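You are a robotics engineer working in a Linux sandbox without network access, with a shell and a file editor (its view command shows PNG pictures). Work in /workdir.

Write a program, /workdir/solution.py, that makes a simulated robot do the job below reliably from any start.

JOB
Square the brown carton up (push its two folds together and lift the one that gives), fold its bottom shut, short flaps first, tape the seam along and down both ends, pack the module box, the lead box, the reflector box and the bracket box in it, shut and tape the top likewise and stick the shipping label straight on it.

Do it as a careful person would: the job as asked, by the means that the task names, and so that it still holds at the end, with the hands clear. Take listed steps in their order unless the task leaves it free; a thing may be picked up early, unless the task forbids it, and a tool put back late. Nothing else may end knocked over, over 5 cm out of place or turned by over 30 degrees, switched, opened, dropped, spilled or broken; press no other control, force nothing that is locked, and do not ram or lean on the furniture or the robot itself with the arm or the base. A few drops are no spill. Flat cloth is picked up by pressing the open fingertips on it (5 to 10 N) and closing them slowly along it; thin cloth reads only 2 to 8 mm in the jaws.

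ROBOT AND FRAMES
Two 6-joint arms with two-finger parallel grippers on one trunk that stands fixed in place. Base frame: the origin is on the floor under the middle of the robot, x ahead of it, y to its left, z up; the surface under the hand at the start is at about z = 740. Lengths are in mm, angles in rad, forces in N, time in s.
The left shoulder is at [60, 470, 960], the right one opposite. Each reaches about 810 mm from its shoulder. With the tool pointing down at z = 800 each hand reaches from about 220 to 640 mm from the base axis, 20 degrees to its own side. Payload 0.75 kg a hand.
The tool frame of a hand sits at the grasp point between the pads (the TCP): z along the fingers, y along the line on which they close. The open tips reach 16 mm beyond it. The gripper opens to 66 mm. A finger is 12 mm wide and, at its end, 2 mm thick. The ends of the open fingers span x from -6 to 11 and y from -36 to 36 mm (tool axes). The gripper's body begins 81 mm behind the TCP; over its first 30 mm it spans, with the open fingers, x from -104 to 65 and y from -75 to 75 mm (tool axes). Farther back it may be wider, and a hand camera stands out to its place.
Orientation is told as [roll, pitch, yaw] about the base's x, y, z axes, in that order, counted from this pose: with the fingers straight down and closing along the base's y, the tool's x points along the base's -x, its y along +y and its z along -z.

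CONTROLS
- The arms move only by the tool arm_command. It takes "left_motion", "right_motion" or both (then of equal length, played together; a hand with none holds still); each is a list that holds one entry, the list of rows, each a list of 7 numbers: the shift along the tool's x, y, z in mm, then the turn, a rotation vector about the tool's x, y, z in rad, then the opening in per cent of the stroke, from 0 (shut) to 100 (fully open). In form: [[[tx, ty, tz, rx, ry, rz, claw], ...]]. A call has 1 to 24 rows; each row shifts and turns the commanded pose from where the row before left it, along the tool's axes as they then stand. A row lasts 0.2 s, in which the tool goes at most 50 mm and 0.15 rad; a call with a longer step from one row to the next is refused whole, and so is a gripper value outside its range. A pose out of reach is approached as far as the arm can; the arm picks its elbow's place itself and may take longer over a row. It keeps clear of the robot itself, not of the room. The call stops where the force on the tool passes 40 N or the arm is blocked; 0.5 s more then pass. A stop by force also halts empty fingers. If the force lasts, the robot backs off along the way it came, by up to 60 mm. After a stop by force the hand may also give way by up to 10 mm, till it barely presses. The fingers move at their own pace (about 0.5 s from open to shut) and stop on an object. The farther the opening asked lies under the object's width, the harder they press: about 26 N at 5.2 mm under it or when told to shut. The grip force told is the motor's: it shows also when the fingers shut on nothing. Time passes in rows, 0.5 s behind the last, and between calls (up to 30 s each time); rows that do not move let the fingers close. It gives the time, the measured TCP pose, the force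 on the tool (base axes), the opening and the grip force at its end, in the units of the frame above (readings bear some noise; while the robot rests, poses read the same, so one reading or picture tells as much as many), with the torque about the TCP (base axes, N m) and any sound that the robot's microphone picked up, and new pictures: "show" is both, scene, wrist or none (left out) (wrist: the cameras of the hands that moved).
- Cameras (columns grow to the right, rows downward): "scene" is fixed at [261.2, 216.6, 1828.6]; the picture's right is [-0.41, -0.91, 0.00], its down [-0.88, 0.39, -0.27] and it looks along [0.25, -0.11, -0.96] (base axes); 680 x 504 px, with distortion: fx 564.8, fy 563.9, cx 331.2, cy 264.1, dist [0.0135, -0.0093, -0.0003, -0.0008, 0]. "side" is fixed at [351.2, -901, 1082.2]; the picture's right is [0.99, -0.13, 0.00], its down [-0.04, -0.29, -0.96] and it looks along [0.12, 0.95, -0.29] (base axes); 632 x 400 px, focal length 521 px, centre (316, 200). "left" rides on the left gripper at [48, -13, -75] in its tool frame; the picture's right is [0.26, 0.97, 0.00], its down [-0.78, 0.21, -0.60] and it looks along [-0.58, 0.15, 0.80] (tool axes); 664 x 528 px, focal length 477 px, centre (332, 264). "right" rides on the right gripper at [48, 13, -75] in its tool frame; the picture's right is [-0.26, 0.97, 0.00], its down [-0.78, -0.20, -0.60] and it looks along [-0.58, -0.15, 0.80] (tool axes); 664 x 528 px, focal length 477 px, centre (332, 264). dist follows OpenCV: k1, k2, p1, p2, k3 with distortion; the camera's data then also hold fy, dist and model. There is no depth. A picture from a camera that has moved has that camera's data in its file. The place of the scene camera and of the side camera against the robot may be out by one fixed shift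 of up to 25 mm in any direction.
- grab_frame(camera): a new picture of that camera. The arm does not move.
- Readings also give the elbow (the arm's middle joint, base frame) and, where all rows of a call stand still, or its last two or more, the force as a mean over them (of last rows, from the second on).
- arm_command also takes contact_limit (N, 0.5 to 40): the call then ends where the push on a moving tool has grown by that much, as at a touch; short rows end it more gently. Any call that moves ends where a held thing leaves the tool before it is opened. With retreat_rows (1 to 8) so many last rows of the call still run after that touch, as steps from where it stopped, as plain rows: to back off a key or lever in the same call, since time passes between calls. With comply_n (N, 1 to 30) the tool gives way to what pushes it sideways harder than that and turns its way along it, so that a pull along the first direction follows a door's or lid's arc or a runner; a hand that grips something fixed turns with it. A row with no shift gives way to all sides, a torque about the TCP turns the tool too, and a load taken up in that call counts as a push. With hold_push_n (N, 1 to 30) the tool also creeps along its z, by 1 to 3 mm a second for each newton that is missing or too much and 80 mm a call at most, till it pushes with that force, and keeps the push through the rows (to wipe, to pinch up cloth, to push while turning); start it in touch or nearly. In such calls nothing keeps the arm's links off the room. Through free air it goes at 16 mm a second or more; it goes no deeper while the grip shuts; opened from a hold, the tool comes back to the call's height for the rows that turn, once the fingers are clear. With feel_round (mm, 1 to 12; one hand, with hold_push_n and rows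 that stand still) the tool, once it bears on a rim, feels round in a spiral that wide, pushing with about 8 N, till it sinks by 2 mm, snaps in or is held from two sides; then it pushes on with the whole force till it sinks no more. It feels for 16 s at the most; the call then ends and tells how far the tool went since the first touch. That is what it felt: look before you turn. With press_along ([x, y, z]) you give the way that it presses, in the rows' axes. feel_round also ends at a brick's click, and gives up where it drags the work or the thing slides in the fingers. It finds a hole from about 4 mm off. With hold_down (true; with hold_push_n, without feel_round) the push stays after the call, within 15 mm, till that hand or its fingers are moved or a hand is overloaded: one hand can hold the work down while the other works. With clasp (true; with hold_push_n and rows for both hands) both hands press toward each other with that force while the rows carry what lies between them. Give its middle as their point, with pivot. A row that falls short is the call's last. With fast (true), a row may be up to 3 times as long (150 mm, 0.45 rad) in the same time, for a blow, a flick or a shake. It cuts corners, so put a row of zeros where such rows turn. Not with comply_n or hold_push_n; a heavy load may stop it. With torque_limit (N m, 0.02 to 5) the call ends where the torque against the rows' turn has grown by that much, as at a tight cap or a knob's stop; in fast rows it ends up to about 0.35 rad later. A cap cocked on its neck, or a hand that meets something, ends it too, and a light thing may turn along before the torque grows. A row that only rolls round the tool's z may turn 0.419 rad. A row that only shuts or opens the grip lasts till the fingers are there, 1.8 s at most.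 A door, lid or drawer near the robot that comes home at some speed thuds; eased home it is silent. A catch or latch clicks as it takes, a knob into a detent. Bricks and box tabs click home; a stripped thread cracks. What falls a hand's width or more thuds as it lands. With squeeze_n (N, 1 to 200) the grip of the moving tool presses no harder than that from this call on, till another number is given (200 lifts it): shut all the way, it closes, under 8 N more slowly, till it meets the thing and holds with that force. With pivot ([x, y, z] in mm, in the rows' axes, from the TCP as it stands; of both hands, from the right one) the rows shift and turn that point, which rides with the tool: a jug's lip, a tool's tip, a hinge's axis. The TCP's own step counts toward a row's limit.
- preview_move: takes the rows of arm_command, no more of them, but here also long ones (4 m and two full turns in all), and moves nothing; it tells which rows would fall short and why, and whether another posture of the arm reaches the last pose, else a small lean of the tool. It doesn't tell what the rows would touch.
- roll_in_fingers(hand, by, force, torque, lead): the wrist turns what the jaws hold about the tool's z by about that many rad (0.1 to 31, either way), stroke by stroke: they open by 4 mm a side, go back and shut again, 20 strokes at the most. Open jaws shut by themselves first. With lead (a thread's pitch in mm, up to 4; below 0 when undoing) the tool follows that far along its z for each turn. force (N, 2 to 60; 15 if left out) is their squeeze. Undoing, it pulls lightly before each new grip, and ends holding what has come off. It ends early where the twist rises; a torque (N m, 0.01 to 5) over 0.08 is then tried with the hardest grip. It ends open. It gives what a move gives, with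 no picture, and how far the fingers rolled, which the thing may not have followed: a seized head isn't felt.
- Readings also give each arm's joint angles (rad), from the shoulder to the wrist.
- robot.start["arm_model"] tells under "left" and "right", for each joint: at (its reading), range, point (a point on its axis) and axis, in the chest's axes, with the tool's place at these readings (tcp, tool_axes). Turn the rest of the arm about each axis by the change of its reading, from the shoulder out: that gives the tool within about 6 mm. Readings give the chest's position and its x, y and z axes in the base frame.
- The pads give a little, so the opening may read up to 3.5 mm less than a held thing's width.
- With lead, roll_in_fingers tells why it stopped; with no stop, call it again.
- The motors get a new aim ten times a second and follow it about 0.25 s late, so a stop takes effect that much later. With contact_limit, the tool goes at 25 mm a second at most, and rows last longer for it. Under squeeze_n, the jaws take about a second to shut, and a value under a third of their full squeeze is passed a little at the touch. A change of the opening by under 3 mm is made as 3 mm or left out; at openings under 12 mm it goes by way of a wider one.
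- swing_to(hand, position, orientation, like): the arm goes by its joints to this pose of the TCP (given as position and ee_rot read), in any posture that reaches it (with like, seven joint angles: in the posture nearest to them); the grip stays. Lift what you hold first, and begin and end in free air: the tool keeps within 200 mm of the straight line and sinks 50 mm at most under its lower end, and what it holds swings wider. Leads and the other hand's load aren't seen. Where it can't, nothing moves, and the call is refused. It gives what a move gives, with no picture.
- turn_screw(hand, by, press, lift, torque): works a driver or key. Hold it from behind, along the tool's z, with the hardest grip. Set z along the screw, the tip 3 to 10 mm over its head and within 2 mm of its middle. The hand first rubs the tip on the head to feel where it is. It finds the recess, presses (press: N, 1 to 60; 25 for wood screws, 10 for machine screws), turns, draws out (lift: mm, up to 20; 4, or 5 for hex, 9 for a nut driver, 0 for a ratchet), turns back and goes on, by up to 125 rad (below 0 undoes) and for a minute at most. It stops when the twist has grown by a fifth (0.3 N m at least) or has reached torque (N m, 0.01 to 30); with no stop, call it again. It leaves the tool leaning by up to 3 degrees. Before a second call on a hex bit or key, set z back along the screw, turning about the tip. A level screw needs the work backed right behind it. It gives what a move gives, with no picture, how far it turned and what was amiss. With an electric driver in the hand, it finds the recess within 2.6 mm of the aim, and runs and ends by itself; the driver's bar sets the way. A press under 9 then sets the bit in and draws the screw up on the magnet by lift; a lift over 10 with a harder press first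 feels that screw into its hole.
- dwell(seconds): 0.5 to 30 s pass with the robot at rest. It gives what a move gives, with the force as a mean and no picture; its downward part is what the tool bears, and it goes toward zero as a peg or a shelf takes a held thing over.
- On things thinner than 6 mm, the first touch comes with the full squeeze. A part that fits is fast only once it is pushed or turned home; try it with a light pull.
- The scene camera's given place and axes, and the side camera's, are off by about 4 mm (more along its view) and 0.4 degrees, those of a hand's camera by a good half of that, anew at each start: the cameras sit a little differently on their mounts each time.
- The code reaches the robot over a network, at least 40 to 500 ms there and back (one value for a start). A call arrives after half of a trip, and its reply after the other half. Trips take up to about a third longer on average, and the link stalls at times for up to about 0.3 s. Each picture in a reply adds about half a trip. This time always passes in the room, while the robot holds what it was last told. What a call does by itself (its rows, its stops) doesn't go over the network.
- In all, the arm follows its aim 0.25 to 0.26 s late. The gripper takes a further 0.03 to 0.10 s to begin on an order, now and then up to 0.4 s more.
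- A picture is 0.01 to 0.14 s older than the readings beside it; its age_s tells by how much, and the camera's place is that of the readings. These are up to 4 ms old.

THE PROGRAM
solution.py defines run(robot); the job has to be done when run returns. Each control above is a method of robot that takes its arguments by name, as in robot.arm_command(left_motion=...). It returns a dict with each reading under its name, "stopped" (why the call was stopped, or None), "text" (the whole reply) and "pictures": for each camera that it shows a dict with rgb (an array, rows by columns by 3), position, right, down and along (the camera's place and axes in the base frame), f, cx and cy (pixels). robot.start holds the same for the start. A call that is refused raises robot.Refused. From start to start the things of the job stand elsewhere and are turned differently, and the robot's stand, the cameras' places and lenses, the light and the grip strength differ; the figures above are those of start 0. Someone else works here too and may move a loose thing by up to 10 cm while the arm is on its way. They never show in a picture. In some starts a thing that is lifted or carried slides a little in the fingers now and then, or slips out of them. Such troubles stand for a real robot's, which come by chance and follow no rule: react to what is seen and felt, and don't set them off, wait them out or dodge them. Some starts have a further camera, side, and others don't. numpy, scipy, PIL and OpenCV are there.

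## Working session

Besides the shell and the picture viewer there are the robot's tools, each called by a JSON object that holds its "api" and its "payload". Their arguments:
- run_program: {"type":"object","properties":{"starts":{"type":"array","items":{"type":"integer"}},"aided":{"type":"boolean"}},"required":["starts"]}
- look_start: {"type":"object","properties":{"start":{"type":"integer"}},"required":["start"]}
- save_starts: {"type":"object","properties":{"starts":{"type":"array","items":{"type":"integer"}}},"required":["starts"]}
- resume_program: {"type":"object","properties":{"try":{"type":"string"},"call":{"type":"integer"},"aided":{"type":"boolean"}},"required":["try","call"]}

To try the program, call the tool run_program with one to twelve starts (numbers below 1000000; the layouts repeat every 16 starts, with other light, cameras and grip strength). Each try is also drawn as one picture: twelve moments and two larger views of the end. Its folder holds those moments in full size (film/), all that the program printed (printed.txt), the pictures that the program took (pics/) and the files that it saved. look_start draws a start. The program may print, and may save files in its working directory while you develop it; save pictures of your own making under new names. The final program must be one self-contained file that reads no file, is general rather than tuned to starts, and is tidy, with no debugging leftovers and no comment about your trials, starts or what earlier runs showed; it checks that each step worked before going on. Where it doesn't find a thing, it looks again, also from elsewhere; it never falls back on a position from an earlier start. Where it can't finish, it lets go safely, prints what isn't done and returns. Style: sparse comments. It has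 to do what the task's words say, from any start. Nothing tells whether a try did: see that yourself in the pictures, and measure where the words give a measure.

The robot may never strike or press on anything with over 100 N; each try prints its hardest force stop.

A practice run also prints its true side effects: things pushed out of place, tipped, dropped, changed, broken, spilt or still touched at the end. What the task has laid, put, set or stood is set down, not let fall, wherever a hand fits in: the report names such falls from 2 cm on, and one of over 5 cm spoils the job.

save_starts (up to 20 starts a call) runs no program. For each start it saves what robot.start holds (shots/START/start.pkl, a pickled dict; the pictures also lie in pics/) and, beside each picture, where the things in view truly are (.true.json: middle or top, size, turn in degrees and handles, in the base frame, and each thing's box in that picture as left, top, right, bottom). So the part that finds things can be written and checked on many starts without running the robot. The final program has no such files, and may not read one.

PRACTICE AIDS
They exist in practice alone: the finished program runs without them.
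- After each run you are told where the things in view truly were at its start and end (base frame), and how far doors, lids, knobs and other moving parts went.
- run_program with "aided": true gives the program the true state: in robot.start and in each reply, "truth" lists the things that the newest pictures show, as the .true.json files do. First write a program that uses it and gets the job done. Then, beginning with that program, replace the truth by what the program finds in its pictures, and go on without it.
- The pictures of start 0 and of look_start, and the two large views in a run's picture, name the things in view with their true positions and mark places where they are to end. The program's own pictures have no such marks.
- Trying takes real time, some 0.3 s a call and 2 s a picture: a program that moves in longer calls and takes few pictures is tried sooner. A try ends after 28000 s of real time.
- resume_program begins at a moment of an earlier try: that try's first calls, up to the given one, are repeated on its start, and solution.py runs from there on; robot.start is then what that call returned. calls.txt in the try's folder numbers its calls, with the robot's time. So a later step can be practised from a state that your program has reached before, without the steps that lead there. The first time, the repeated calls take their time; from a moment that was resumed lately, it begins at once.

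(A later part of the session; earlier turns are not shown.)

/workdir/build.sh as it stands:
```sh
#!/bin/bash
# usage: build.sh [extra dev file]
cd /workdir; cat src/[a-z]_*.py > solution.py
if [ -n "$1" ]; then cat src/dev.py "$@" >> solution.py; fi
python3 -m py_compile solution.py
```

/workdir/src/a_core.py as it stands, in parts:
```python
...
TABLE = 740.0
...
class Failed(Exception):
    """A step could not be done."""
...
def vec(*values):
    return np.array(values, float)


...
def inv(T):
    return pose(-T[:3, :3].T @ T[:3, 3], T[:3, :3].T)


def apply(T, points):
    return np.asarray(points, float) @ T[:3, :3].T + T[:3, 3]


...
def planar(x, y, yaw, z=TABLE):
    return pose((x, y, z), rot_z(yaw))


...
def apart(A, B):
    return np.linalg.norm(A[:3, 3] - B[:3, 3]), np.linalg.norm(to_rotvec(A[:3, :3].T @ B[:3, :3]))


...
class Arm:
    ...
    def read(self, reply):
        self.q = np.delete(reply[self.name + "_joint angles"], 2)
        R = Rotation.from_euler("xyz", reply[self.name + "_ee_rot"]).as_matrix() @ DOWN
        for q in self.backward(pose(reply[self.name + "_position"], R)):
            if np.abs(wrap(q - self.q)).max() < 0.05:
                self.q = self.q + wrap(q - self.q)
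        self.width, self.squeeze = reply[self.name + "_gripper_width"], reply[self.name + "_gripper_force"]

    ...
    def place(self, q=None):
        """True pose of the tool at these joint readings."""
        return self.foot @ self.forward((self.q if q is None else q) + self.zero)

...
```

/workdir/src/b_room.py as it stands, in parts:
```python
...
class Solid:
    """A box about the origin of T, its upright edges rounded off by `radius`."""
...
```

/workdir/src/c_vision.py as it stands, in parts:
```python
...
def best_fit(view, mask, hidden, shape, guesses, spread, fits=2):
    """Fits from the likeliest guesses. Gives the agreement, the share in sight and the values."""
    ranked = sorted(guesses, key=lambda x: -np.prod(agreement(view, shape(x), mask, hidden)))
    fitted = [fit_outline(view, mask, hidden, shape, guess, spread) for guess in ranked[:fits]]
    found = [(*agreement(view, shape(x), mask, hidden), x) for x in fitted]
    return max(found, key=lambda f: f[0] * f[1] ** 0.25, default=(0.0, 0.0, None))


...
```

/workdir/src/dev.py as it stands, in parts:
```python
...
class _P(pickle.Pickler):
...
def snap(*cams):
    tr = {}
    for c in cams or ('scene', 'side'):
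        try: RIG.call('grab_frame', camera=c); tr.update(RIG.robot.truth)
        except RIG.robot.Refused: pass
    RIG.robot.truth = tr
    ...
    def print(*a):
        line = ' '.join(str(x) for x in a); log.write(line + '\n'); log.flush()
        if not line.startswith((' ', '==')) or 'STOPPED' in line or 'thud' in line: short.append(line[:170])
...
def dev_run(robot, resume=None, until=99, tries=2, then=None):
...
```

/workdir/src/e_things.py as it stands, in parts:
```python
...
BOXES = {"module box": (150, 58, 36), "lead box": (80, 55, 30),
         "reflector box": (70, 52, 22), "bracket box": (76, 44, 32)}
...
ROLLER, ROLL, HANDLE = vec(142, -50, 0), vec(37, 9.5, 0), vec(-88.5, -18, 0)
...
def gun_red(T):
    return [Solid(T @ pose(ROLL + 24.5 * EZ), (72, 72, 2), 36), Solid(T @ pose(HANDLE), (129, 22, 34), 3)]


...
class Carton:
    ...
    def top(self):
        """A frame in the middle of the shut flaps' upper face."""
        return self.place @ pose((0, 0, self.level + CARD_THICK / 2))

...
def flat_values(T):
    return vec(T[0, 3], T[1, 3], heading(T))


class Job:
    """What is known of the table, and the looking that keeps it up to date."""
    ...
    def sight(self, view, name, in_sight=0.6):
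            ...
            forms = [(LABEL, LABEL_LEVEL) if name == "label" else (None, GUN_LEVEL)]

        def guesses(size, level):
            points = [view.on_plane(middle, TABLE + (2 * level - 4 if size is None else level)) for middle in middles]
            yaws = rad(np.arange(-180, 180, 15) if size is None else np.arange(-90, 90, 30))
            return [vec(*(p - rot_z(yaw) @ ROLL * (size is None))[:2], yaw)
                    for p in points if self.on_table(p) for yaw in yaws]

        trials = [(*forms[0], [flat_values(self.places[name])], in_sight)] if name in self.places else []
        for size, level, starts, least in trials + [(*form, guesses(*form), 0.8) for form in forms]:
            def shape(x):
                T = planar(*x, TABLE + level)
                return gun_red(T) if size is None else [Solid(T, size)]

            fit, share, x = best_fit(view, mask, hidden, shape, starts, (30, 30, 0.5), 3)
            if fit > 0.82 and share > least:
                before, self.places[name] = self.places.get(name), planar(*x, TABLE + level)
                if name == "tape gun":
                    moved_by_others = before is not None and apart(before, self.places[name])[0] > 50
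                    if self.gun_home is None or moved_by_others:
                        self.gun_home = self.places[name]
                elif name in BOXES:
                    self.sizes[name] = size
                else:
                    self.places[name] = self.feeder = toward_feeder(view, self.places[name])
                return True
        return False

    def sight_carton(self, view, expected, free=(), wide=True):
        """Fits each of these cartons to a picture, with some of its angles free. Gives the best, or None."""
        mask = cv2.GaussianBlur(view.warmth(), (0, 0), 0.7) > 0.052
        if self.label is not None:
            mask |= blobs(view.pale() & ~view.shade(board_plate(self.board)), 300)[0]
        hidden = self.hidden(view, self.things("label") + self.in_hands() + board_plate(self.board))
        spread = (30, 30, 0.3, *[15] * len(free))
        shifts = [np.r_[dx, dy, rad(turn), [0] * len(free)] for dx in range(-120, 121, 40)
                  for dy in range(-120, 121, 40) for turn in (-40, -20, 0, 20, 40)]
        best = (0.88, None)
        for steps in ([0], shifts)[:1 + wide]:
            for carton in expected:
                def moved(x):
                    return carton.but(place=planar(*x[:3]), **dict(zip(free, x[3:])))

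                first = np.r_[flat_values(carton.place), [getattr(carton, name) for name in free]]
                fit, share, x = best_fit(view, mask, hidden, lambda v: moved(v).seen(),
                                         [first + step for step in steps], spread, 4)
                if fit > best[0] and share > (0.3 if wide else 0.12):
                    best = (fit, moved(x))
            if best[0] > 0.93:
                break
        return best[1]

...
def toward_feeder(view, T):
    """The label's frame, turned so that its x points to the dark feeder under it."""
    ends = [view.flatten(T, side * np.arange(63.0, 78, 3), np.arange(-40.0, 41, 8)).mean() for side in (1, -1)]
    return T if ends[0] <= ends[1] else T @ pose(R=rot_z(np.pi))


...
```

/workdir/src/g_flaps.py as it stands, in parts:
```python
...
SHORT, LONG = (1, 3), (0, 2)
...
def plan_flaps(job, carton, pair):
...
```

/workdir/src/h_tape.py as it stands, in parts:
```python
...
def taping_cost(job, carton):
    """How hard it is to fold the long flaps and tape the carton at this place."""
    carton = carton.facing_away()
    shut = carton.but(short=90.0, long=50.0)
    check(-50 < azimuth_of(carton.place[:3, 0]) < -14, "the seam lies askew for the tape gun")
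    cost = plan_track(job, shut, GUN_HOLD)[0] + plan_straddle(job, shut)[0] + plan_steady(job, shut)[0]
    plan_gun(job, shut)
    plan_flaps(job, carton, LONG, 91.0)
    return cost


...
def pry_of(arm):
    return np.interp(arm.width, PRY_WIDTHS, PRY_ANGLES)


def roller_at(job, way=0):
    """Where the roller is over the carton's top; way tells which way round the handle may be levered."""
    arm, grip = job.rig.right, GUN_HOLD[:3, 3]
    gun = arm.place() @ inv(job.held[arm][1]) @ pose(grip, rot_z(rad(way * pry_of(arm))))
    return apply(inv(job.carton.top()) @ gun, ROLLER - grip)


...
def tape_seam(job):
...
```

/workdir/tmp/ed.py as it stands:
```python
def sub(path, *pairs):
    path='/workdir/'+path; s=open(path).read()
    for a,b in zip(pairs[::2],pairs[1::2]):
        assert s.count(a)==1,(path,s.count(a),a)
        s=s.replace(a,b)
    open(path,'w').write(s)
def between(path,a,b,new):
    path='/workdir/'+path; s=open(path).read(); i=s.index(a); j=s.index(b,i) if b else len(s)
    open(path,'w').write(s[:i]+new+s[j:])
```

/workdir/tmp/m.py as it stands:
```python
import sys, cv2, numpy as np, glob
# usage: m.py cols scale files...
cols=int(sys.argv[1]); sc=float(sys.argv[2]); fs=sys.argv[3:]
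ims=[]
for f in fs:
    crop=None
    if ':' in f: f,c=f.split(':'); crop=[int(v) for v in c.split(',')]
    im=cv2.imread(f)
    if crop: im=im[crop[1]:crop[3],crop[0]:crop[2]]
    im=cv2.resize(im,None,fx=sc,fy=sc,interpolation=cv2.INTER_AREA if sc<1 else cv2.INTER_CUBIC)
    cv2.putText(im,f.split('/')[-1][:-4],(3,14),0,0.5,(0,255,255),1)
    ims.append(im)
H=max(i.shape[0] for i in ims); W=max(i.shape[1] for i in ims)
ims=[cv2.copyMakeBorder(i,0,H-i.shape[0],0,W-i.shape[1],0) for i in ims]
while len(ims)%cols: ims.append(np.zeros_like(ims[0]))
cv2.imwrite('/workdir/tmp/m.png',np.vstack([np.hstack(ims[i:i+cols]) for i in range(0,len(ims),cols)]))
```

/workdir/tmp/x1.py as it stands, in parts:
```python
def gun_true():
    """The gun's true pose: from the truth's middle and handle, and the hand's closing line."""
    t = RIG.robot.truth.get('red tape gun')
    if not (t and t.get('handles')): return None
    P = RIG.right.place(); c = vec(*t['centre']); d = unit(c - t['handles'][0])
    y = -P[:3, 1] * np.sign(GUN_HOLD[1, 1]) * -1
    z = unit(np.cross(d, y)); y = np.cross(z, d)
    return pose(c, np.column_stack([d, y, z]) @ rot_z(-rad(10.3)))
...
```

```bash
cd /workdir; cat > tmp/p.py <<'E'
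exec(open('/workdir/tmp/ed.py').read())
sub('src/h_tape.py','plan_flaps(job, carton, LONG, 91.0)','plan_flaps(job, carton, LONG)')
between('src/e_things.py','''        trials = [(*forms[0], [flat_values''','    def sight_carton(','''        trials = [(*forms[0], [flat_values(self.places[name])], in_sight)] if name in self.places else []
        best, found = 0.82, None
        for size, level, starts, least in trials + [(*form, guesses(*form), 0.8) for form in forms[name in BOXES:]]:
            def shape(x):
                T = planar(*x, TABLE + level)
                return gun_red(T) if size is None else [Solid(T, size)]

            fit, share, x = best_fit(view, mask, hidden, shape, starts, (30, 30, 0.5), 3)
            fit -= 0.04 * (name in BOXES and size[2] > BOXES[name][2])
            if fit > best and share > least:
                best, found = fit + 0.01, (size, planar(*x, TABLE + level))
            if found and (best > 0.9 or name not in BOXES):
                break
        if found:
            self.note(view, name, *found)
        return bool(found)

    def note(self, view, name, size, place):
        before, self.places[name] = self.places.get(name), place
        if name == "tape gun":
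            moved_by_others = before is not None and apart(before, place)[0] > 50
            if self.gun_home is None or moved_by_others:
                self.gun_home = place
        elif name in BOXES:
            self.sizes[name] = size
        else:
            self.places[name] = self.feeder = toward_feeder(view, place)

''')
E
python3 tmp/p.py; cat src/h_tape.py; for s in 16 21 28; do echo "--- $s"; grep -n -B14 "tape does not" runs/106_start$s/log.txt | cut -c1-70 | grep -v "heard: rip" | tr '\n' ';' ; echo; done
```

```text
# ---------------------------------------------------------------- taping

END = LENGTH / 2 + CARD_THICK


def stretch(*keys):
    """Rows from key to key; each key ends with the number of rows that lead to it."""
    return [keys[0][:-1]] + [row for a, b in zip(keys, keys[1:]) for row in np.linspace(a[:-1], b[:-1], b[-1] + 1)[1:]]


# The roller's track: along the seam, over the carton's top, the gun's pitch, the shares of the hand's lead and of its push
# on an end wall, and the push down.
TO_FAR_END = stretch((END + 36, 30, 100, 0, 0, 0, 0), (END + 30, -48, 128, 0, 0, 0, 7), (END + 14, -48, 130, 0, 0, 0, 3))
UP_THE_END = stretch((END + 12, -48, 130, 1, 1, 0, 0), (END + 12, -9, 130, 1, 1, 0, 7))
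OFF_THE_END = stretch((END + 12, -9, 130, 1, 1, 0, 0), (END + 12, -9, 130, 0.2, 0.55, 0, 5), (END + 15, -2, 128, 0, 0, 0, 3),
                      (END + 14, 42, 103, 0, 0, 0, 7))
ONTO_THE_TOP = stretch((END + 8, 42, 100, 0, 0, 0, 0), (END - 16, 38, 84, 0, 0, 0, 6), (END - 16, 18, 81, 0, 0, 0, 5),
                       (END - 16, 13, 81, 0, 0, 9, 4))
FIRST_HALF = stretch((END - 22, 11, 83, 0, 0, 10, 0), (END - 40, 11, 88, 0, 0, 10, 3), (0, 11, 88, 0, 0, 10, 12))
SECOND_HALF = stretch((-5, 11, 88, 0, 0, 10, 0), (-END + 20, 11, 86, 0, 0, 10, 14), (-END + 3, 11, 86, 0, 0, 9, 6),
                      (-END + 3, 20, 86, 0, 0, 0, 3), (-END - 12, 24, 60, 0, 0, 0, 6), (-END - 24, 12, 30, 0, 0, 0, 7),
                      (-END - 22, -13, 20, 0, 0, 0, 4), (-END - 14, -13, 20, 0, 0, 0, 2))
DOWN_THE_END = stretch((-END - 12, -13, 20, -1, -1, 0, 0), (-END - 12, -46, 32, -1, -1, 0, 6))
CUT = stretch((-END - 12, -46, 32, -1, -1, 0, 0), (-END - 12, -46, 32, -0.2, -0.55, 0, 5), (-END - 20, -42, 37, 0, 0, 0, 3),
              (-END - 26, -5, 55, 0, 0, 0, 6), (-END - 45, 30, 76, 0, 0, 0, 6), (-END - 85, 50, 85, 0, 0, 0, 5))
# How far the fingers stand open when the handle is levered round in them by so many degrees.
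PRY_ANGLES = np.arange(0.0, 40)
PRY_WIDTHS = 21.8 / np.cos(rad(PRY_ANGLES)) + 12 * np.tan(rad(PRY_ANGLES))


def gun_axes(azimuth, pitch):
    return rot_z(rad(azimuth)) @ rot_x(np.pi / 2) @ rot_z(-rad(pitch))


def gun_at(carton, s, z, pitch, lead=0.0):
    """The gun's pose with its roller at s along the seam and z over the shut flaps, turned on about the grip by the lead."""
    grip = GUN_HOLD[:3, 3]
    return carton.top() @ pose((s, 0, z), gun_axes(0, pitch)) @ pose(grip - ROLLER, rot_z(-rad(lead))) @ pose(-grip)


def track_of(carton, hold):
    steps = (TO_FAR_END + UP_THE_END + OFF_THE_END + FIRST_HALF + SECOND_HALF + DOWN_THE_END + CUT)[::4] + CUT[-1:]
    return [gun_at(carton, *step[:3], 22 * step[3]) @ hold for step in steps]


def outreach(arm, poses):
    """How far out from the shoulder the wrist gets; far out, the shoulder cannot lift the gun."""
    return max(np.linalg.norm((apply(T, (0, 0, -HAND)) - arm.shoulder)[:2]) for T in poses)


def plan_track(job, carton, hold):
    arm, poses = job.rig.right, track_of(carton, hold)
    points = np.vstack([BODY, apply(inv(hold), GUN_POINTS)])
    cost, _, posture = rate(arm, [(0, poses, None)], points, job.solids("tape gun") + [PLATE], 25, bend=-1)
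    reach = outreach(arm, poses)
    check(reach < 530, "the seam is too far for the tape gun")
    return cost + max(0.0, reach - 490) / 20, posture


def raising(lying, azimuth, slide):
    """The gun's way from lying to hanging nose down. While it is flat, the table bears its nose, which slides back."""
    nose = ROLLER - GUN_LEVEL * EZ
    first = lying @ pose(nose)
    last, way = pose(first[:3, 3] - slide * lying[:3, 0], gun_axes(azimuth, 70)), []
    for t in np.linspace(0, 1, 33):
        T = blend(first, last, t) @ pose(-nose)
        lift = TABLE - apply(T, GUN_POINTS)[:, 2].min() - 2 + 500 * max(0, t - 0.8)
        way.append(shifted(T, lift * EZ))
    return way


def plan_gun(job, carton):
    """The right hand's way with the gun. It takes the handle aslant, so that the wrist need not flip afterwards."""
    options, lying, grip = [], job.places["tape gun"], GUN_HOLD[:3, 3]
    for slant, turn, slide in product((11, 15), (-20, 0, -40, 20), (70, 130, 190)):
        first = lying @ pose(grip + EZ, rot_x(rad(slant))) @ pose(-grip)
        way = [T @ GUN_HOLD for T in [first] + raising(first, np.degrees(heading(lying)) + turn, slide)]
        cost = (slant - 11) / 8 + abs(turn + 20) / 60 + slide / 400 + max(0.0, outreach(job.rig.right, way[8:]) - 440) / 40
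        options.append((cost, reaching(way[0])[:2] + way[1::4], way))
    points = np.vstack([BODY, finger_points(GUN_OPENING), apply(inv(GUN_HOLD), GUN_POINTS)])
    return rate(job.rig.right, options, points, job.solids("tape gun") + [carton.bulk()], 20, bend=-1)


def straddle(carton, R, fold, out=0.0):
    """Open fingertips on both long flaps, one on each side of the seam, and their opening."""
    _, y, z = apply(inv(carton.place) @ carton.flap(0, fold), (-CARD_THICK / 2, 0, 56))
    return carton.place @ tip_at((-75, 0, z + out + 6 * abs(R[2, 0])), R), 2 * y


def plan_straddle(job, carton):
    axes = [(abs(tilt - 35) / 20 + roll / 900, stance(0, tilt, roll)) for tilt in (35, 25, 45) for roll in (0, 180)]
    options = [(cost, [straddle(carton, R, *key)[0] for key in ((50, 45), (90, 0))], R) for cost, R in axes]
    return rate(job.rig.left, options, OPEN_HAND, job.solids())


def plan_steady(job, carton):
    """The left fingertips on the flap beside the seam, out of the gun's way."""
    options = []
    for azimuth in (-90, -75, -60):
        for s in (0, -30):
            poses = [carton.place @ touch(vec(s, 58, carton.level + CARD_THICK / 2), EZ, stance(azimuth, 40, 180), out)
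                     for out in (50, 0)]
            options.append(((90 + azimuth) / 60 - s / 100, poses, poses[1]))
    return rate(job.rig.left, options, SHUT_HAND, job.solids())


def taping_cost(job, carton):
    """How hard it is to fold the long flaps and tape the carton at this place."""
    carton = carton.facing_away()
    shut = carton.but(short=90.0, long=50.0)
    check(-50 < azimuth_of(carton.place[:3, 0]) < -14, "the seam lies askew for the tape gun")
    cost = plan_track(job, shut, GUN_HOLD)[0] + plan_straddle(job, shut)[0] + plan_steady(job, shut)[0]
    plan_gun(job, shut)
    plan_flaps(job, carton, LONG)
    return cost


def take_gun(job):
    arm, lying = job.rig.right, job.places["tape gun"]
    _, way, posture = plan_gun(job, job.carton)
    pinch_gun(job, way[0], posture)
    hold = inv(pose((4.5, -2, 1.5), rot_y(rad(1.5)))) @ GUN_HOLD
    job.take_up(arm, "tape gun", hold)
    job.way_back[arm] = [lying] + [T @ inv(hold) for T in way[1:]], GUN_OPENING
    job.rig.play({arm: way[1:]})
    job.check_grip(arm)


def return_gun(job):
    """Slides the gun back to where it belongs if it has been moved from there."""
    def astray():
        job.survey(wanted=["tape gun"])
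        distance, turn = apart(job.places["tape gun"], job.gun_home)
        return distance > 25 or turn > rad(14)

    if astray():
        arrange(job, lambda carton: plan_slide(job, carton, job.gun_home)[0], (-40, -20, -60, 0), 60)
        slide_gun(job, job.gun_home)
        check(not astray(), "the tape gun is not back in its place")


def sight_roller(job, loose_end=True):
    """Sees with the left camera where the roller hangs, and corrects the hold for the gun's twist."""
    rig, arm = job.rig, job.rig.right
    rig.settle(arm, within=3)
    job.check_grip(arm)
    hold, view = job.held[arm][1], rig.look(rig.left)
    gun = arm.place() @ inv(hold)
    facing = pose(apply(gun, ROLLER), np.column_stack([EZ, gun[:3, 2], np.cross(EZ, gun[:3, 2])]))
    leeway = 40.0 * loose_end
    tape = view.flatten(facing, np.arange(-22 - leeway, 11 + leeway), np.arange(-106.0, 107), np.float32(view.tinted(12, 48, 0.5)))
    shape = np.full((33, 73), -0.4, np.float32)
    shape[:10], shape[10:, 12:-12] = -1.2 * loose_end, 1
    score = cv2.matchTemplate(tape, shape, cv2.TM_CCORR) / (shape > 0).sum()
    up, aside = np.unravel_index(score.argmax(), score.shape) - vec(leeway, 70)
    twist = pose(GUN_HOLD[:3, 3], rot_y(-aside / (ROLLER - GUN_HOLD[:3, 3])[0])) @ pose(-GUN_HOLD[:3, 3])
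    if score.max() > 0.55:
        job.take_up(arm, "tape gun", inv(twist) @ hold)
    check(score.max() > 0.55 and abs(up) < 18 and apart(job.held[arm][1], GUN_HOLD)[1] < rad(12), "the gun has slid in the fingers")


def roll_along(job, steps, lead=0.0, push=0.0, rise=0.0, shift=0.0):
    arm, carton = job.rig.right, job.carton
    hold = job.held[arm][1]
    job.rig.play({arm: [gun_at(carton, s + shift, z + rise * abs(share), pitch, lead * share) @ hold for s, z, pitch, share, *_ in steps]},
                 loads={arm: [[(carton.place[:3, :3] @ (push * share, 0, down), apply(inv(hold), ROLLER))]
                              for *_, share, down in steps]})


def pry_of(arm):
    return np.interp(arm.width, PRY_WIDTHS, PRY_ANGLES)


def roller_at(job, way=0):
    """Where the roller is over the carton's top; way tells which way round the handle may be levered."""
    arm, grip = job.rig.right, GUN_HOLD[:3, 3]
    gun = arm.place() @ inv(job.held[arm][1]) @ pose(grip, rot_z(rad(way * pry_of(arm))))
    return apply(inv(job.carton.top()) @ gun, ROLLER - grip)


def press_wall(job, step, within, harder=0, lead=0.0, push=0.0, rise=0.0):
    """Presses the roller on an end wall at the step's height. That levers the fingers open, which gauges the push;
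    the hand turns on by the same angle, its lead. Gives the lead, the push and the rise that it takes."""
    arm, last, firm = job.rig.right, -np.inf, False
    enough = np.interp(arm.squeeze, (21, 33), (13, 5)) + harder
    for _ in range(14):
        pried, (s, _, z) = pry_of(arm), roller_at(job, step[3])
        check(abs(s) > END - 4, "the roller has not met the end of the carton")
        firm, low = firm or pried > enough or push > 13, step[1] - z
        if firm and abs(low) < within:
            break
        if not firm:
            if pried < last + 2.5 and (push or abs(low) < 6):
                push += 1.5 + 1.5 * (not push)
            rise, lead, last = rise - 1.6 * (pried + 1 - lead), pried + 1, pried
        rise = np.clip(rise + 0.6 * low, -30, 30)
        roll_along(job, [step], lead, push, rise)
    return lead, push, rise


def lift_off(rig, arm):
    arm.load = []
    rig.move(arm, arm.goal() @ pose((0, 0, -15)), step=5)
    rig.move(arm, arm.goal() @ pose((0, 0, -40)))


def press_flaps(job):
    """Holds both long flaps down with the left fingertips."""
    rig, arm, carton = job.rig, job.rig.left, job.carton
    _, R, posture = plan_straddle(job, carton)
    job.go(arm, posture, STROKE)
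    job.glance()
    steps = [(50, out) for out in (32, 20, 10, 0)] + [(fold, 0) for fold in (*range(53, 91, 3), 90, 90)]
    poses, openings = zip(*(straddle(carton, R, *step) for step in steps))
    rig.play({arm: poses}, {arm: openings}, {arm: [[(np.interp(fold, [53, 90], [0, 14]) * EZ, TIP)] for fold, _ in steps]})
    arm.load = [(14 * EZ, TIP)]
    check(abs(arm.miss()[2]) < 7, "the long flaps do not lie down")
    job.carton = carton.but(long=90.0)


def start_strip(job):
    """Rolls the tape up the far end, where it is heard to come off the roll. Tells how far out that end was felt."""
    rig, arm = job.rig, job.rig.right
    job.go(arm, plan_track(job, job.carton, job.held[arm][1])[1])
    for harder in (0, 4, 8):
        sight_roller(job)
        rig.heard = ""
        roll_along(job, TO_FAR_END)
        pressing = press_wall(job, UP_THE_END[0], 12, harder)
        roll_along(job, UP_THE_END, *pressing)
        pressing = press_wall(job, UP_THE_END[-1], 4, harder, *pressing)
        stuck, out = "rip" in rig.heard, roller_at(job, 1)[0] - UP_THE_END[-1][0]
        rig.heard = ""
        roll_along(job, OFF_THE_END[:None if stuck else 8], *pressing)
        if stuck:
            return out
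        rig.move(arm, *(gun_at(job.carton, *step[:3]) @ job.held[arm][1] for step in TO_FAR_END[7::-7]), step=15)
    raise Failed("the tape does not take on the carton")


def land_roller(job, out):
    """Sets the roller on the top just behind the edge, and corrects the hold for the gun's creep along its handle."""
    arm = job.rig.right
    sight_roller(job, loose_end=False)
    for farther in (0, 8):
        roll_along(job, ONTO_THE_TOP, shift=min(out, 0) - farther)
        z = roller_at(job)[2]
        if z > -2 and pry_of(arm) < 8:
            return job.take_up(arm, "tape gun", pose((11 - z, 0, 0)) @ job.held[arm][1])
        roll_along(job, OFF_THE_END[8:])
    raise Failed("the roller has not got on to the carton")


def steady_carton(job):
    """Shifts the left hand from the seam to the flap beside it."""
    rig, arm = job.rig, job.rig.left
    lift_off(rig, arm)
    _, steady, posture = plan_steady(job, job.carton)
    job.go(arm, posture, 0)
    rig.move(arm, shifted(steady, 8 * EZ), step=12)
    rig.move(arm, steady, step=3)
    arm.load = [(14 * EZ, TIP)]
    rig.play({arm: [steady] * 2})


def withdraw_gun(job):
    """Takes the gun back over the carton, leaning it so that the wrist keeps off its dead point."""
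    arm, (s, _, z) = job.rig.right, roller_at(job)
    out = np.copysign(max(abs(s), (END + 50) * (z < 0)), s)
    job.rig.move(arm, *(job.carton.top() @ pose((s, 0, z), rot_x(rad(tilt)) @ gun_axes(0, 85)) @ pose(-ROLLER) @ job.held[arm][1]
                        for s, z, tilt in ((out, z + 5, 0), (out, 75, 12), (END, 75, 12))), step=18)


def lay_tape(job):
    """One strip up the far end, along the seam and down the near end. Tells whether it has stayed in one piece."""
    rig = job.rig
    left, right = rig.arms
    press_flaps(job)
    try:
        land_roller(job, start_strip(job))
        roll_along(job, FIRST_HALF)
        steady_carton(job)
        roll_along(job, SECOND_HALF)
        pressing = press_wall(job, DOWN_THE_END[0], 7)
        roll_along(job, DOWN_THE_END, *pressing)
        pressing = press_wall(job, DOWN_THE_END[-1], 8, 0, *pressing)
        whole = "snap" not in rig.heard
        roll_along(job, CUT, *pressing)
        return whole
    finally:
        if right in job.held:
            withdraw_gun(job)
        lift_off(rig, left)
        job.carton.long = 50.0


def tape_on(view, frame, lengths):
    """For each length along the frame's x, whether tape lies there: it is more saturated than the card or, in glare, redder."""
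    found = []
    for image, times in ((view.colours()[1], 1.22), (view.rgb[..., 0] - view.rgb[..., 1], 1.35)):
        strip, beside = (np.median(view.flatten(frame, lengths, ys, image), axis=1)
                         for ys in (np.arange(-9.0, 10, 2), np.r_[-58:-43:2.0, 44:59:2.0]))
        found.append(strip > times * np.median(beside))
    return found[0] | found[1]


def seam_taped(job):
    """The share of the upper seam that has tape on it."""
    return tape_on(job.rig.look(), job.carton.top(), np.arange(-102.0, 103, 3)).mean()


def tape_holds(job):
    """Looks at the seam and at both ends."""
    rig, top = job.rig, job.carton.facing_away().top()
    if seam_taped(job) < 0.9:
        return False
    for arm, end in ((rig.left, top @ pose(R=rot_z(np.pi))), (rig.right, top)):
        down = end @ pose((END, 0, 0), rot_y(np.pi / 2))
        inward = azimuth_of(-end[:3, 0])
        directions = [(inward - turn, tilt) for turn in (40, 20, 55, 0, -25) for tilt in (55, 42, 68)]
        if tape_on(job.peek(arm, apply(down, (30, 0, 0)), directions, 230), down, np.arange(8.0, 33, 2)).mean() < 0.9:
            return False
    return True


def tape_seam(job):
    rig = job.rig
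    if rig.right in job.held:
        job.put_back(rig.right)
    job.survey(*(job.carton.but(long=fold) for fold in (50.0, 90.0)), free=("long",), wanted=["tape gun"])
    if job.carton.long < 41:
        fold_long_flaps(job)
        job.survey(free=("long",))
    job.carton = job.carton.facing_away()
    take_gun(job)
    whole = lay_tape(job)
    job.put_back(rig.right)
    job.survey(*(job.carton.but(long=fold) for fold in (50.0, 90.0)), free=("long",))
    check(whole and tape_holds(job), "the tape does not run along the seam and down both ends")
    job.carton.long = 90.0
--- 16
81-  glance [665] | true [411.  -4. 792.] az -40 axis [  0   0 100] th;83-   #676 arm_command: heard: snap, rip;84-   #679 arm_command: heard: snap, rip;92-   #709 arm_command: heard: snap, rip;93-   #711 arm_command: heard: snap;94-  survey [727] [404.  -8.] az -40 103 th 90 short 88 long 69 | true;95:tape seam: the tape does not run along the seam and down both ends;
--- 21
79-== ck_16_fold_long_flaps: call 671 t 1779 cpu 50;80-  survey [678] [369.  15.] az -32 103 th 90 short 88 long 49 | true;81-  glance [683] | true [373.  18. 792.] az -32 axis [  0   0 100] th;82-  glance [694] | true [372.  17. 792.] az -32 axis [  0   0 100] th;84-   #707 arm_command: heard: snap, rip;91-   #737 arm_command: heard: snap;92-  survey [752] [369.  15.] az -31 103 th 90 short 88 long 68 | true;93:tape seam: the tape does not run along the seam and down both ends;94-  survey [753] [369.  15.] az -31 103 th 90 short 88 long 66 | true;95-  glance [757] | true [373.  18. 792.] az -32 axis [  0   0 100] th;96-  glance [771] | true [372.  17. 792.] az -32 axis [  0   0 100] th;98-   #784 arm_command: heard: snap, rip;106-   #816 arm_command: heard: snap;107-  survey [831] [369.  14.] az -31 103 th 90 short 88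 long 66 | tru;108:tape seam: the tape does not run along the seam and down both ends;
--- 28
72-  survey [628] [393.  -8.] az -40 103 th 90 short 88 long -57 | tru;73-  glance [638] | true [394.  -6. 792.] az -41 axis [  0   0 100] th;74-== ck_16_fold_long_flaps: call 647 t 1873 cpu 60;75-  survey [654] [395.  -8.] az -41 103 th 90 short 88 long 50 | true;76-  glance [659] | true [396.  -6. 792.] az -41 axis [  0   0 100] th;77-  glance [671] | true [395.  -7. 792.] az -41 axis [  0   0 100] th;79-   #685 arm_command: heard: snap, rip;84-   #716 arm_command: heard: snap;85-  survey [731] [395.  -8.] az -41 103 th 90 short 88 long 72 | true;86:tape seam: the tape does not run along the seam and down both ends;
```

```bash
cd /workdir; for s in 16 21 28 17 18 31; do echo "--- $s"; sed -n '/ck_16/,/ck_17/p' runs/106_start$s/log.txt | grep -E "heard|glance|tape seam" | sed 's/arm_command: heard: //; s/|.*//; s/ *//' | tr '\n' ';' ; echo; echo -n "   bottom: "; sed -n '/ck_06/,/ck_07/p' runs/106_start$s/log.txt | grep -E "heard|glance|tape seam" | sed 's/arm_command: heard: //; s/|.*//; s/ *//' | tr '\n' ';'; echo; done; sed -n '665,712p' runs/106_start16/calls.txt | tr '\n' ';'; echo;  sed -n '671,700p' runs/106_start28/calls.txt | tr '\n' ';'; ls runs/106_start16/pics | grep png | awk -F_ '$1>700 && $1<800' | tr '\n' ' '
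```

```text
--- 16
glance [655] ;glance [665] ;#673 rip;#676 snap, rip;#679 snap, rip;#680 rip;#684 rip;#685 rip, rip, rip;#698 rip, rip, rip;#703 rip;#705 rip;#707 rip, snap, rip;#709 snap, rip;#711 snap;tape seam: the tape does not run along the seam and down both ends;glance [732] ;glance [743] ;#750 rip;#755 rip;#762 rip;#763 rip, rip, rip;#776 rip, rip, rip;#779 rip;#782 rip;#785 rip;#787 snap;
   bottom: glance [270] ;glance [280] ;#288 rip;#294 rip;#295 rip;#300 rip;#301 rip, rip, rip;#312 rip, rip, rip;#315 rip;#318 rip;#321 rip;#322 rip;#324 snap;
--- 21
glance [683] ;glance [694] ;#701 rip, snap, rip;#707 snap, rip;#709 rip;#713 rip;#714 rip, rip, rip;#725 rip, rip, rip;#730 rip;#735 rip, snap, rip;#737 snap;tape seam: the tape does not run along the seam and down both ends;glance [757] ;glance [771] ;#777 rip;#784 snap, rip;#785 rip;#791 rip;#792 rip, rip, rip;#803 rip, rip, rip;#807 rip;#808 rip;#812 rip, snap, rip;#816 snap;tape seam: the tape does not run along the seam and down both ends;glance [837] ;glance [851] ;#859 rip, snap, rip;#864 snap, rip;#865 rip;#869 rip;#870 rip, rip, rip;#881 rip, rip, rip;#887 rip;#895 rip;#897 snap;
   bottom: glance [283] ;glance [295] ;#308 rip;#310 rip;#314 rip;#315 rip, rip, rip;#326 rip, rip, rip;#331 rip;#341 snap;
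--- 28
glance [659] ;glance [671] ;#681 rip;#685 snap, rip;#690 rip;#691 rip, rip, rip;#699 swing_to: heard: rip;#704 rip, rip, rip;#716 snap;tape seam: the tape does not run along the seam and down both ends;glance [746] ;glance [755] ;#764 rip;#767 snap, rip;#768 rip;#773 rip;#774 rip, rip, rip;#786 rip;#787 rip, rip, rip;#795 rip;#798 snap;
   bottom: glance [266] ;glance [276] ;#290 rip;#291 rip;#295 rip;#296 rip, rip, rip;#309 rip, rip, rip;#315 rip;#320 snap;
--- 17
glance [645] ;glance [655] ;#663 rip;#667 snap, rip;#669 snap, rip;#670 rip;#673 rip;#674 rip, rip, rip;#687 rip, rip, rip;#691 rip;#694 rip;#697 rip;#699 rip;#701 snap;
   bottom: glance [240] ;glance [250] ;#258 rip;#264 rip;#265 rip;#270 rip;#271 rip, rip, rip;#282 rip, rip, rip;#286 rip;#291 rip;#293 snap;
--- 18
glance [641] ;glance [654] ;#662 rip;#664 snap, rip;#667 snap, rip;#668 rip;#673 rip;#674 rip, rip, rip;#686 rip;#687 rip, rip, rip;#691 rip;#693 rip;#699 rip;#701 snap;
   bottom: glance [254] ;glance [266] ;#274 rip;#281 rip;#282 rip;#287 rip;#288 rip, rip, rip;#299 rip, rip, rip;#303 rip;#305 rip;#309 rip;#313 snap;
--- 31
glance [652] ;glance [665] ;#672 rip;#674 snap, rip;#677 snap, rip;#678 rip;#683 rip;#684 rip, rip, rip;#696 rip;#697 rip, rip, rip;#702 rip;#705 rip;#709 rip;#711 snap;
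   bottom: glance [254] ;glance [264] ;#272 rip;#278 rip;#279 rip;#284 rip;#285 rip, rip, rip;#296 rip, rip, rip;#301 rip;#305 rip;#307 rip;#309 snap;
665 1815.0 s grab_frame;666 1820.0 s arm_command;667 1822.1 s swing_to;668 1823.1 s arm_command;669 1823.5 s grab_frame;670 1826.7 s arm_command;671 1827.7 s arm_command;672 1828.7 s arm_command;673 1829.8 s arm_command;674 1830.8 s arm_command;675 1831.8 s arm_command;676 1832.9 s arm_command;677 1833.9 s arm_command;678 1835.0 s arm_command;679 1837.5 s arm_command;680 1838.5 s arm_command;681 1839.5 s arm_command;682 1843.6 s arm_command;683 1844.0 s grab_frame;684 1848.2 s arm_command;685 1852.2 s arm_command;686 1853.8 s arm_command;687 1855.3 s arm_command;688 1856.9 s arm_command;689 1858.3 s swing_to;690 1859.9 s swing_to;691 1861.6 s swing_to;692 1863.2 s swing_to;693 1864.8 s swing_to;694 1865.9 s arm_command;695 1867.6 s arm_command;696 1869.0 s arm_command;697 1870.3 s arm_command;698 1875.5 s arm_command;699 1880.6 s arm_command;700 1881.6 s arm_command;701 1882.7 s arm_command;702 1883.8 s arm_command;703 1884.8 s arm_command;704 1885.8 s arm_command;705 1886.9 s arm_command;706 1887.9 s arm_command;707 1890.2 s arm_command;708 1891.2 s arm_command;709 1892.2 s arm_command;710 1895.6 s arm_command;711 1899.1 s arm_command;712 1904.3 s arm_command;
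671 1921.1 s grab_frame;672 1926.2 s arm_command;673 1927.8 s swing_to;674 1928.3 s grab_frame;675 1931.7 s arm_command;676 1932.9 s arm_command;677 1934.0 s arm_command;678 1935.2 s arm_command;679 1936.4 s arm_command;680 1937.7 s arm_command;681 1938.8 s arm_command;682 1939.9 s arm_command;683 1941.1 s arm_command;684 1943.7 s arm_command;685 1944.8 s arm_command;686 1946.0 s arm_command;687 1950.2 s arm_command;688 1951.3 s arm_command;689 1951.7 s grab_frame;690 1956.1 s arm_command;691 1960.3 s arm_command;692 1961.8 s arm_command;693 1963.2 s arm_command;694 1965.0 s arm_command;695 1966.5 s swing_to;696 1968.3 s swing_to;697 1970.1 s swing_to;698 1971.8 s swing_to;699 1973.6 s swing_to;700 1974.7 s arm_command;710_scene.png 714_left.png 728_left.png 773_scene.png 774_scene.png 778_scene.png 789_scene.png 792_left.png 
```

```bash
cd /workdir; cat tmp/x1.py tmp/x3.py tmp/x4.py | cut -c1-260; grep "ck_16" runs/106_start{16,21}/log.txt; P=runs/106_start16/pics; ls $P | grep png | awk -F_ '$1>790' | head -14 | tr '\n' ' '; P=runs/106_start18/pics; ls $P | grep png | awk -F_ '$1>700' | head -24 | tr '\n' ' '
```

```text
def gun_true():
    """The gun's true pose: from the truth's middle and handle, and the hand's closing line."""
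    t = RIG.robot.truth.get('red tape gun')
    if not (t and t.get('handles')): return None
    P = RIG.right.place(); c = vec(*t['centre']); d = unit(c - t['handles'][0])
    y = -P[:3, 1] * np.sign(GUN_HOLD[1, 1]) * -1
    z = unit(np.cross(d, y)); y = np.cross(z, d)
    return pose(c, np.column_stack([d, y, z]) @ rot_z(-rad(10.3)))
def in_hand(tag, *cams):
    snap(*(cams or ('side',))); G = gun_true()
    if G is None: snap('scene'); G = gun_true()
    if G is None: return print(tag, 'no truth')
    D = GUN_HOLD @ inv(RIG.right.place()) @ G
    print(f'  {tag} [{RIG.robot.n}] twist {np.degrees(np.arctan2(-D[2, 0], D[0, 0])):.1f} pry {np.degrees(np.arctan2(D[1, 0], D[0, 0])):.1f} grip moved', apply(D, GUN_HOLD[:3, 3]) - GUN_HOLD[:3, 3], 'down', (-G[2, :3] * 100).round(), 'q', np.degrees(RIG.right.
    return G
def where(job, tag):
    snap('scene'); G = gun_true()
    if G is None: snap('side'); G = gun_true()
    if G is None: return print(tag, 'no truth')
    D = GUN_HOLD @ inv(RIG.right.place()) @ G; top = job.carton.top()
    t = RIG.robot.truth; C, _ = true_carton()
    if C is not None: job.true_top = pose((*C[:2, 3], top[2, 3]), top[:3, :3])
    L = inv(getattr(job, 'true_top', top)); hold = job.held[RIG.right][1]
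    print(f'  {tag} [{RIG.robot.n}] pry {np.degrees(np.arctan2(D[1, 0], D[0, 0])):.1f} true roller', apply(L @ G, ROLLER).round(), 'by readings', apply(L @ RIG.right.place() @ inv(hold), ROLLER).round(), 'w', RIG.right.width, 'F', RIG.robot.last['right_contact
def stepwise(job, steps, n):
    for k in range(0, len(steps), n):
        roll_along(job, steps[k:k + n]); where(job, str(vec(*steps[k:k + n][-1]).round()))

def probe(job):
    rig = job.rig; left, right = rig.arms
    job.survey(job.carton.but(long=50.0), free=('long',)); job.carton = job.carton.facing_away()
    take_gun(job); press_flaps(job)
    job.go(right, plan_track(job, job.carton, job.held[right][1])[1]); sight_roller(job)
    roll_along(job, UP_THE_END); where(job, 'wall top'); stepwise(job, FIRST_HALF[:24], 24); roll_along(job, FIRST_HALF[24:])
    steady_carton(job); stepwise(job, SECOND_HALF, 21); roll_along(job, DOWN_THE_END[:16]); stepwise(job, DOWN_THE_END[16:], 15)
    stepwise(job, CUT, 13); snap('side'); snap('scene')
_roll = roll_along
def roll_along(job, steps, *p, **k):
    arm = job.rig.right
    _roll(job, steps, *p, **k)
    print(f'    {vec(*steps[-1][:3]).round().astype(int)} {np.round(p, 1)} {k or ""} pry {pry_of(arm):.1f} at', roller_at(job, np.sign(steps[-1][0] + 50)).round())
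    if len(steps) > 1:
        h = RIG.heard; where(job, ''); RIG.heard = h
def f(job): tape_seam(job); print('OK'); snap('side')
runs/106_start16/log.txt:== ck_16_fold_long_flaps: call 643 t 1773 cpu 68
runs/106_start21/log.txt:== ck_16_fold_long_flaps: call 671 t 1779 cpu 50
792_left.png 807_left.png 850_scene.png 851_scene.png 857_left.png 862_right.png 868_scene.png 874_scene.png 886_scene.png 887_scene.png 917_scene.png 918_scene.png 919_scene.png 920_scene.png 701_left.png 716_left.png 761_scene.png 762_scene.png 768_left.png 773_right.png 779_scene.png 785_scene.png 798_scene.png 799_scene.png 829_scene.png 830_scene.png 831_scene.png 832_scene.png 
```

```bash
cd /workdir; A=runs/106_start16/pics; B=runs/106_start18/pics; C=runs/106_start31/pics;  D=runs/106_start17/pics; ls $C $D | grep -E "(left|right).png" | awk -F_ '$1>740' | tr '\n' ' '; python3 tmp/m.py 4 0.7 $A/857_left.png $A/862_right.png $B/768_left.png $B/773_right.png $(ls $C/*_left.png | tail -1) $(ls $C/*_right.png | tail -1) $(ls $D/*_left.png | tail -1) $(ls $D/*_right.png | tail -1)
```

```text
765_left.png 770_right.png 775_left.png 780_right.png 
```

View /workdir/tmp/m.png

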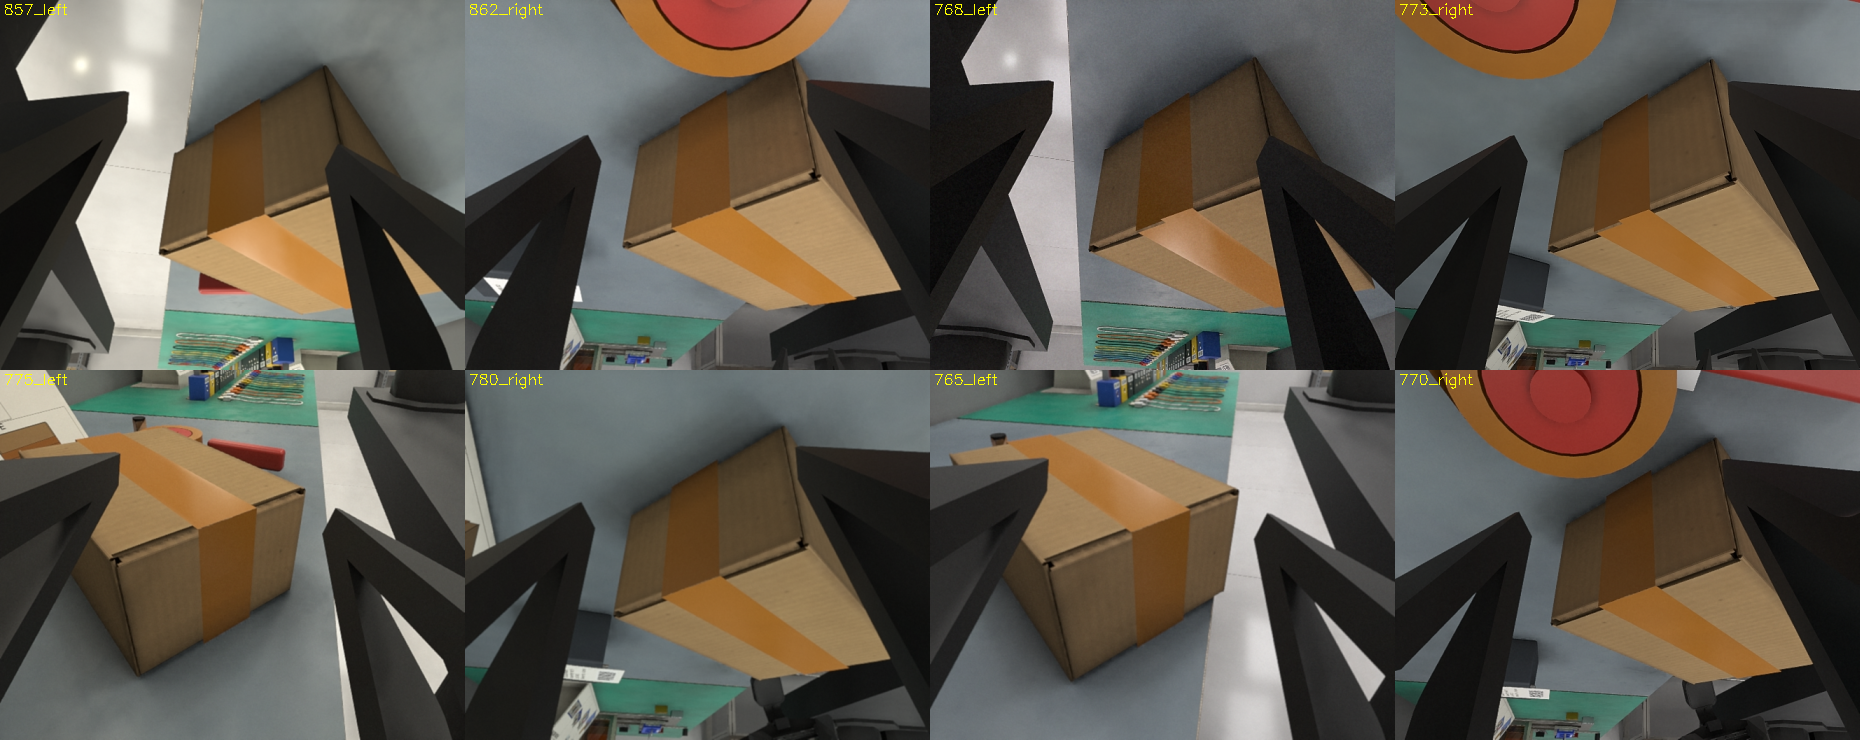

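```bash
cd /workdir; cat > tmp/x4.py <<'E'
_roll = roll_along
def roll_along(job, steps, *p, **k):
    arm = job.rig.right
    wall = len(steps) < 9 and abs(steps[0][3]) == 1 and abs(steps[-1][3]) == 1
    for part in ([steps[i:i + 2] for i in range(0, len(steps), 2)] if wall else [steps]):
        _roll(job, part, *p, **k)
        h = RIG.heard
        if wall:
            snap('scene'); G = gun_true()
            if G is None: snap('side'); G = gun_true()
            t = '' if G is None else f"true {apply(inv(job.carton.top()) @ G, ROLLER).round()} pitch {np.degrees(np.arctan2(-G[2, 0], G[:3, 0] @ job.carton.place[:3, 0])):.0f}"
        else: t = ''
        RIG.heard = h
        print(f'    [{RIG.robot.n}] {vec(*part[-1][:3]).round().astype(int)} {np.round(p, 1)} pry {pry_of(arm):.1f} at', roller_at(job, np.sign(part[-1][0] + 50)).round(), t)
def put_back(job, arm): raise Failed('end')
def f(job):
    Job.put_back = put_back
    tape_seam(job)
E
cat > tmp/r.py <<'E'
def run(robot): dev_run(robot, '106_start16/ck_16_fold_long_flaps.pkl', until=16, tries=1, then=f)
E
./build.sh tmp/x1.py tmp/x4.py tmp/r.py
```

```text
(no output)
```

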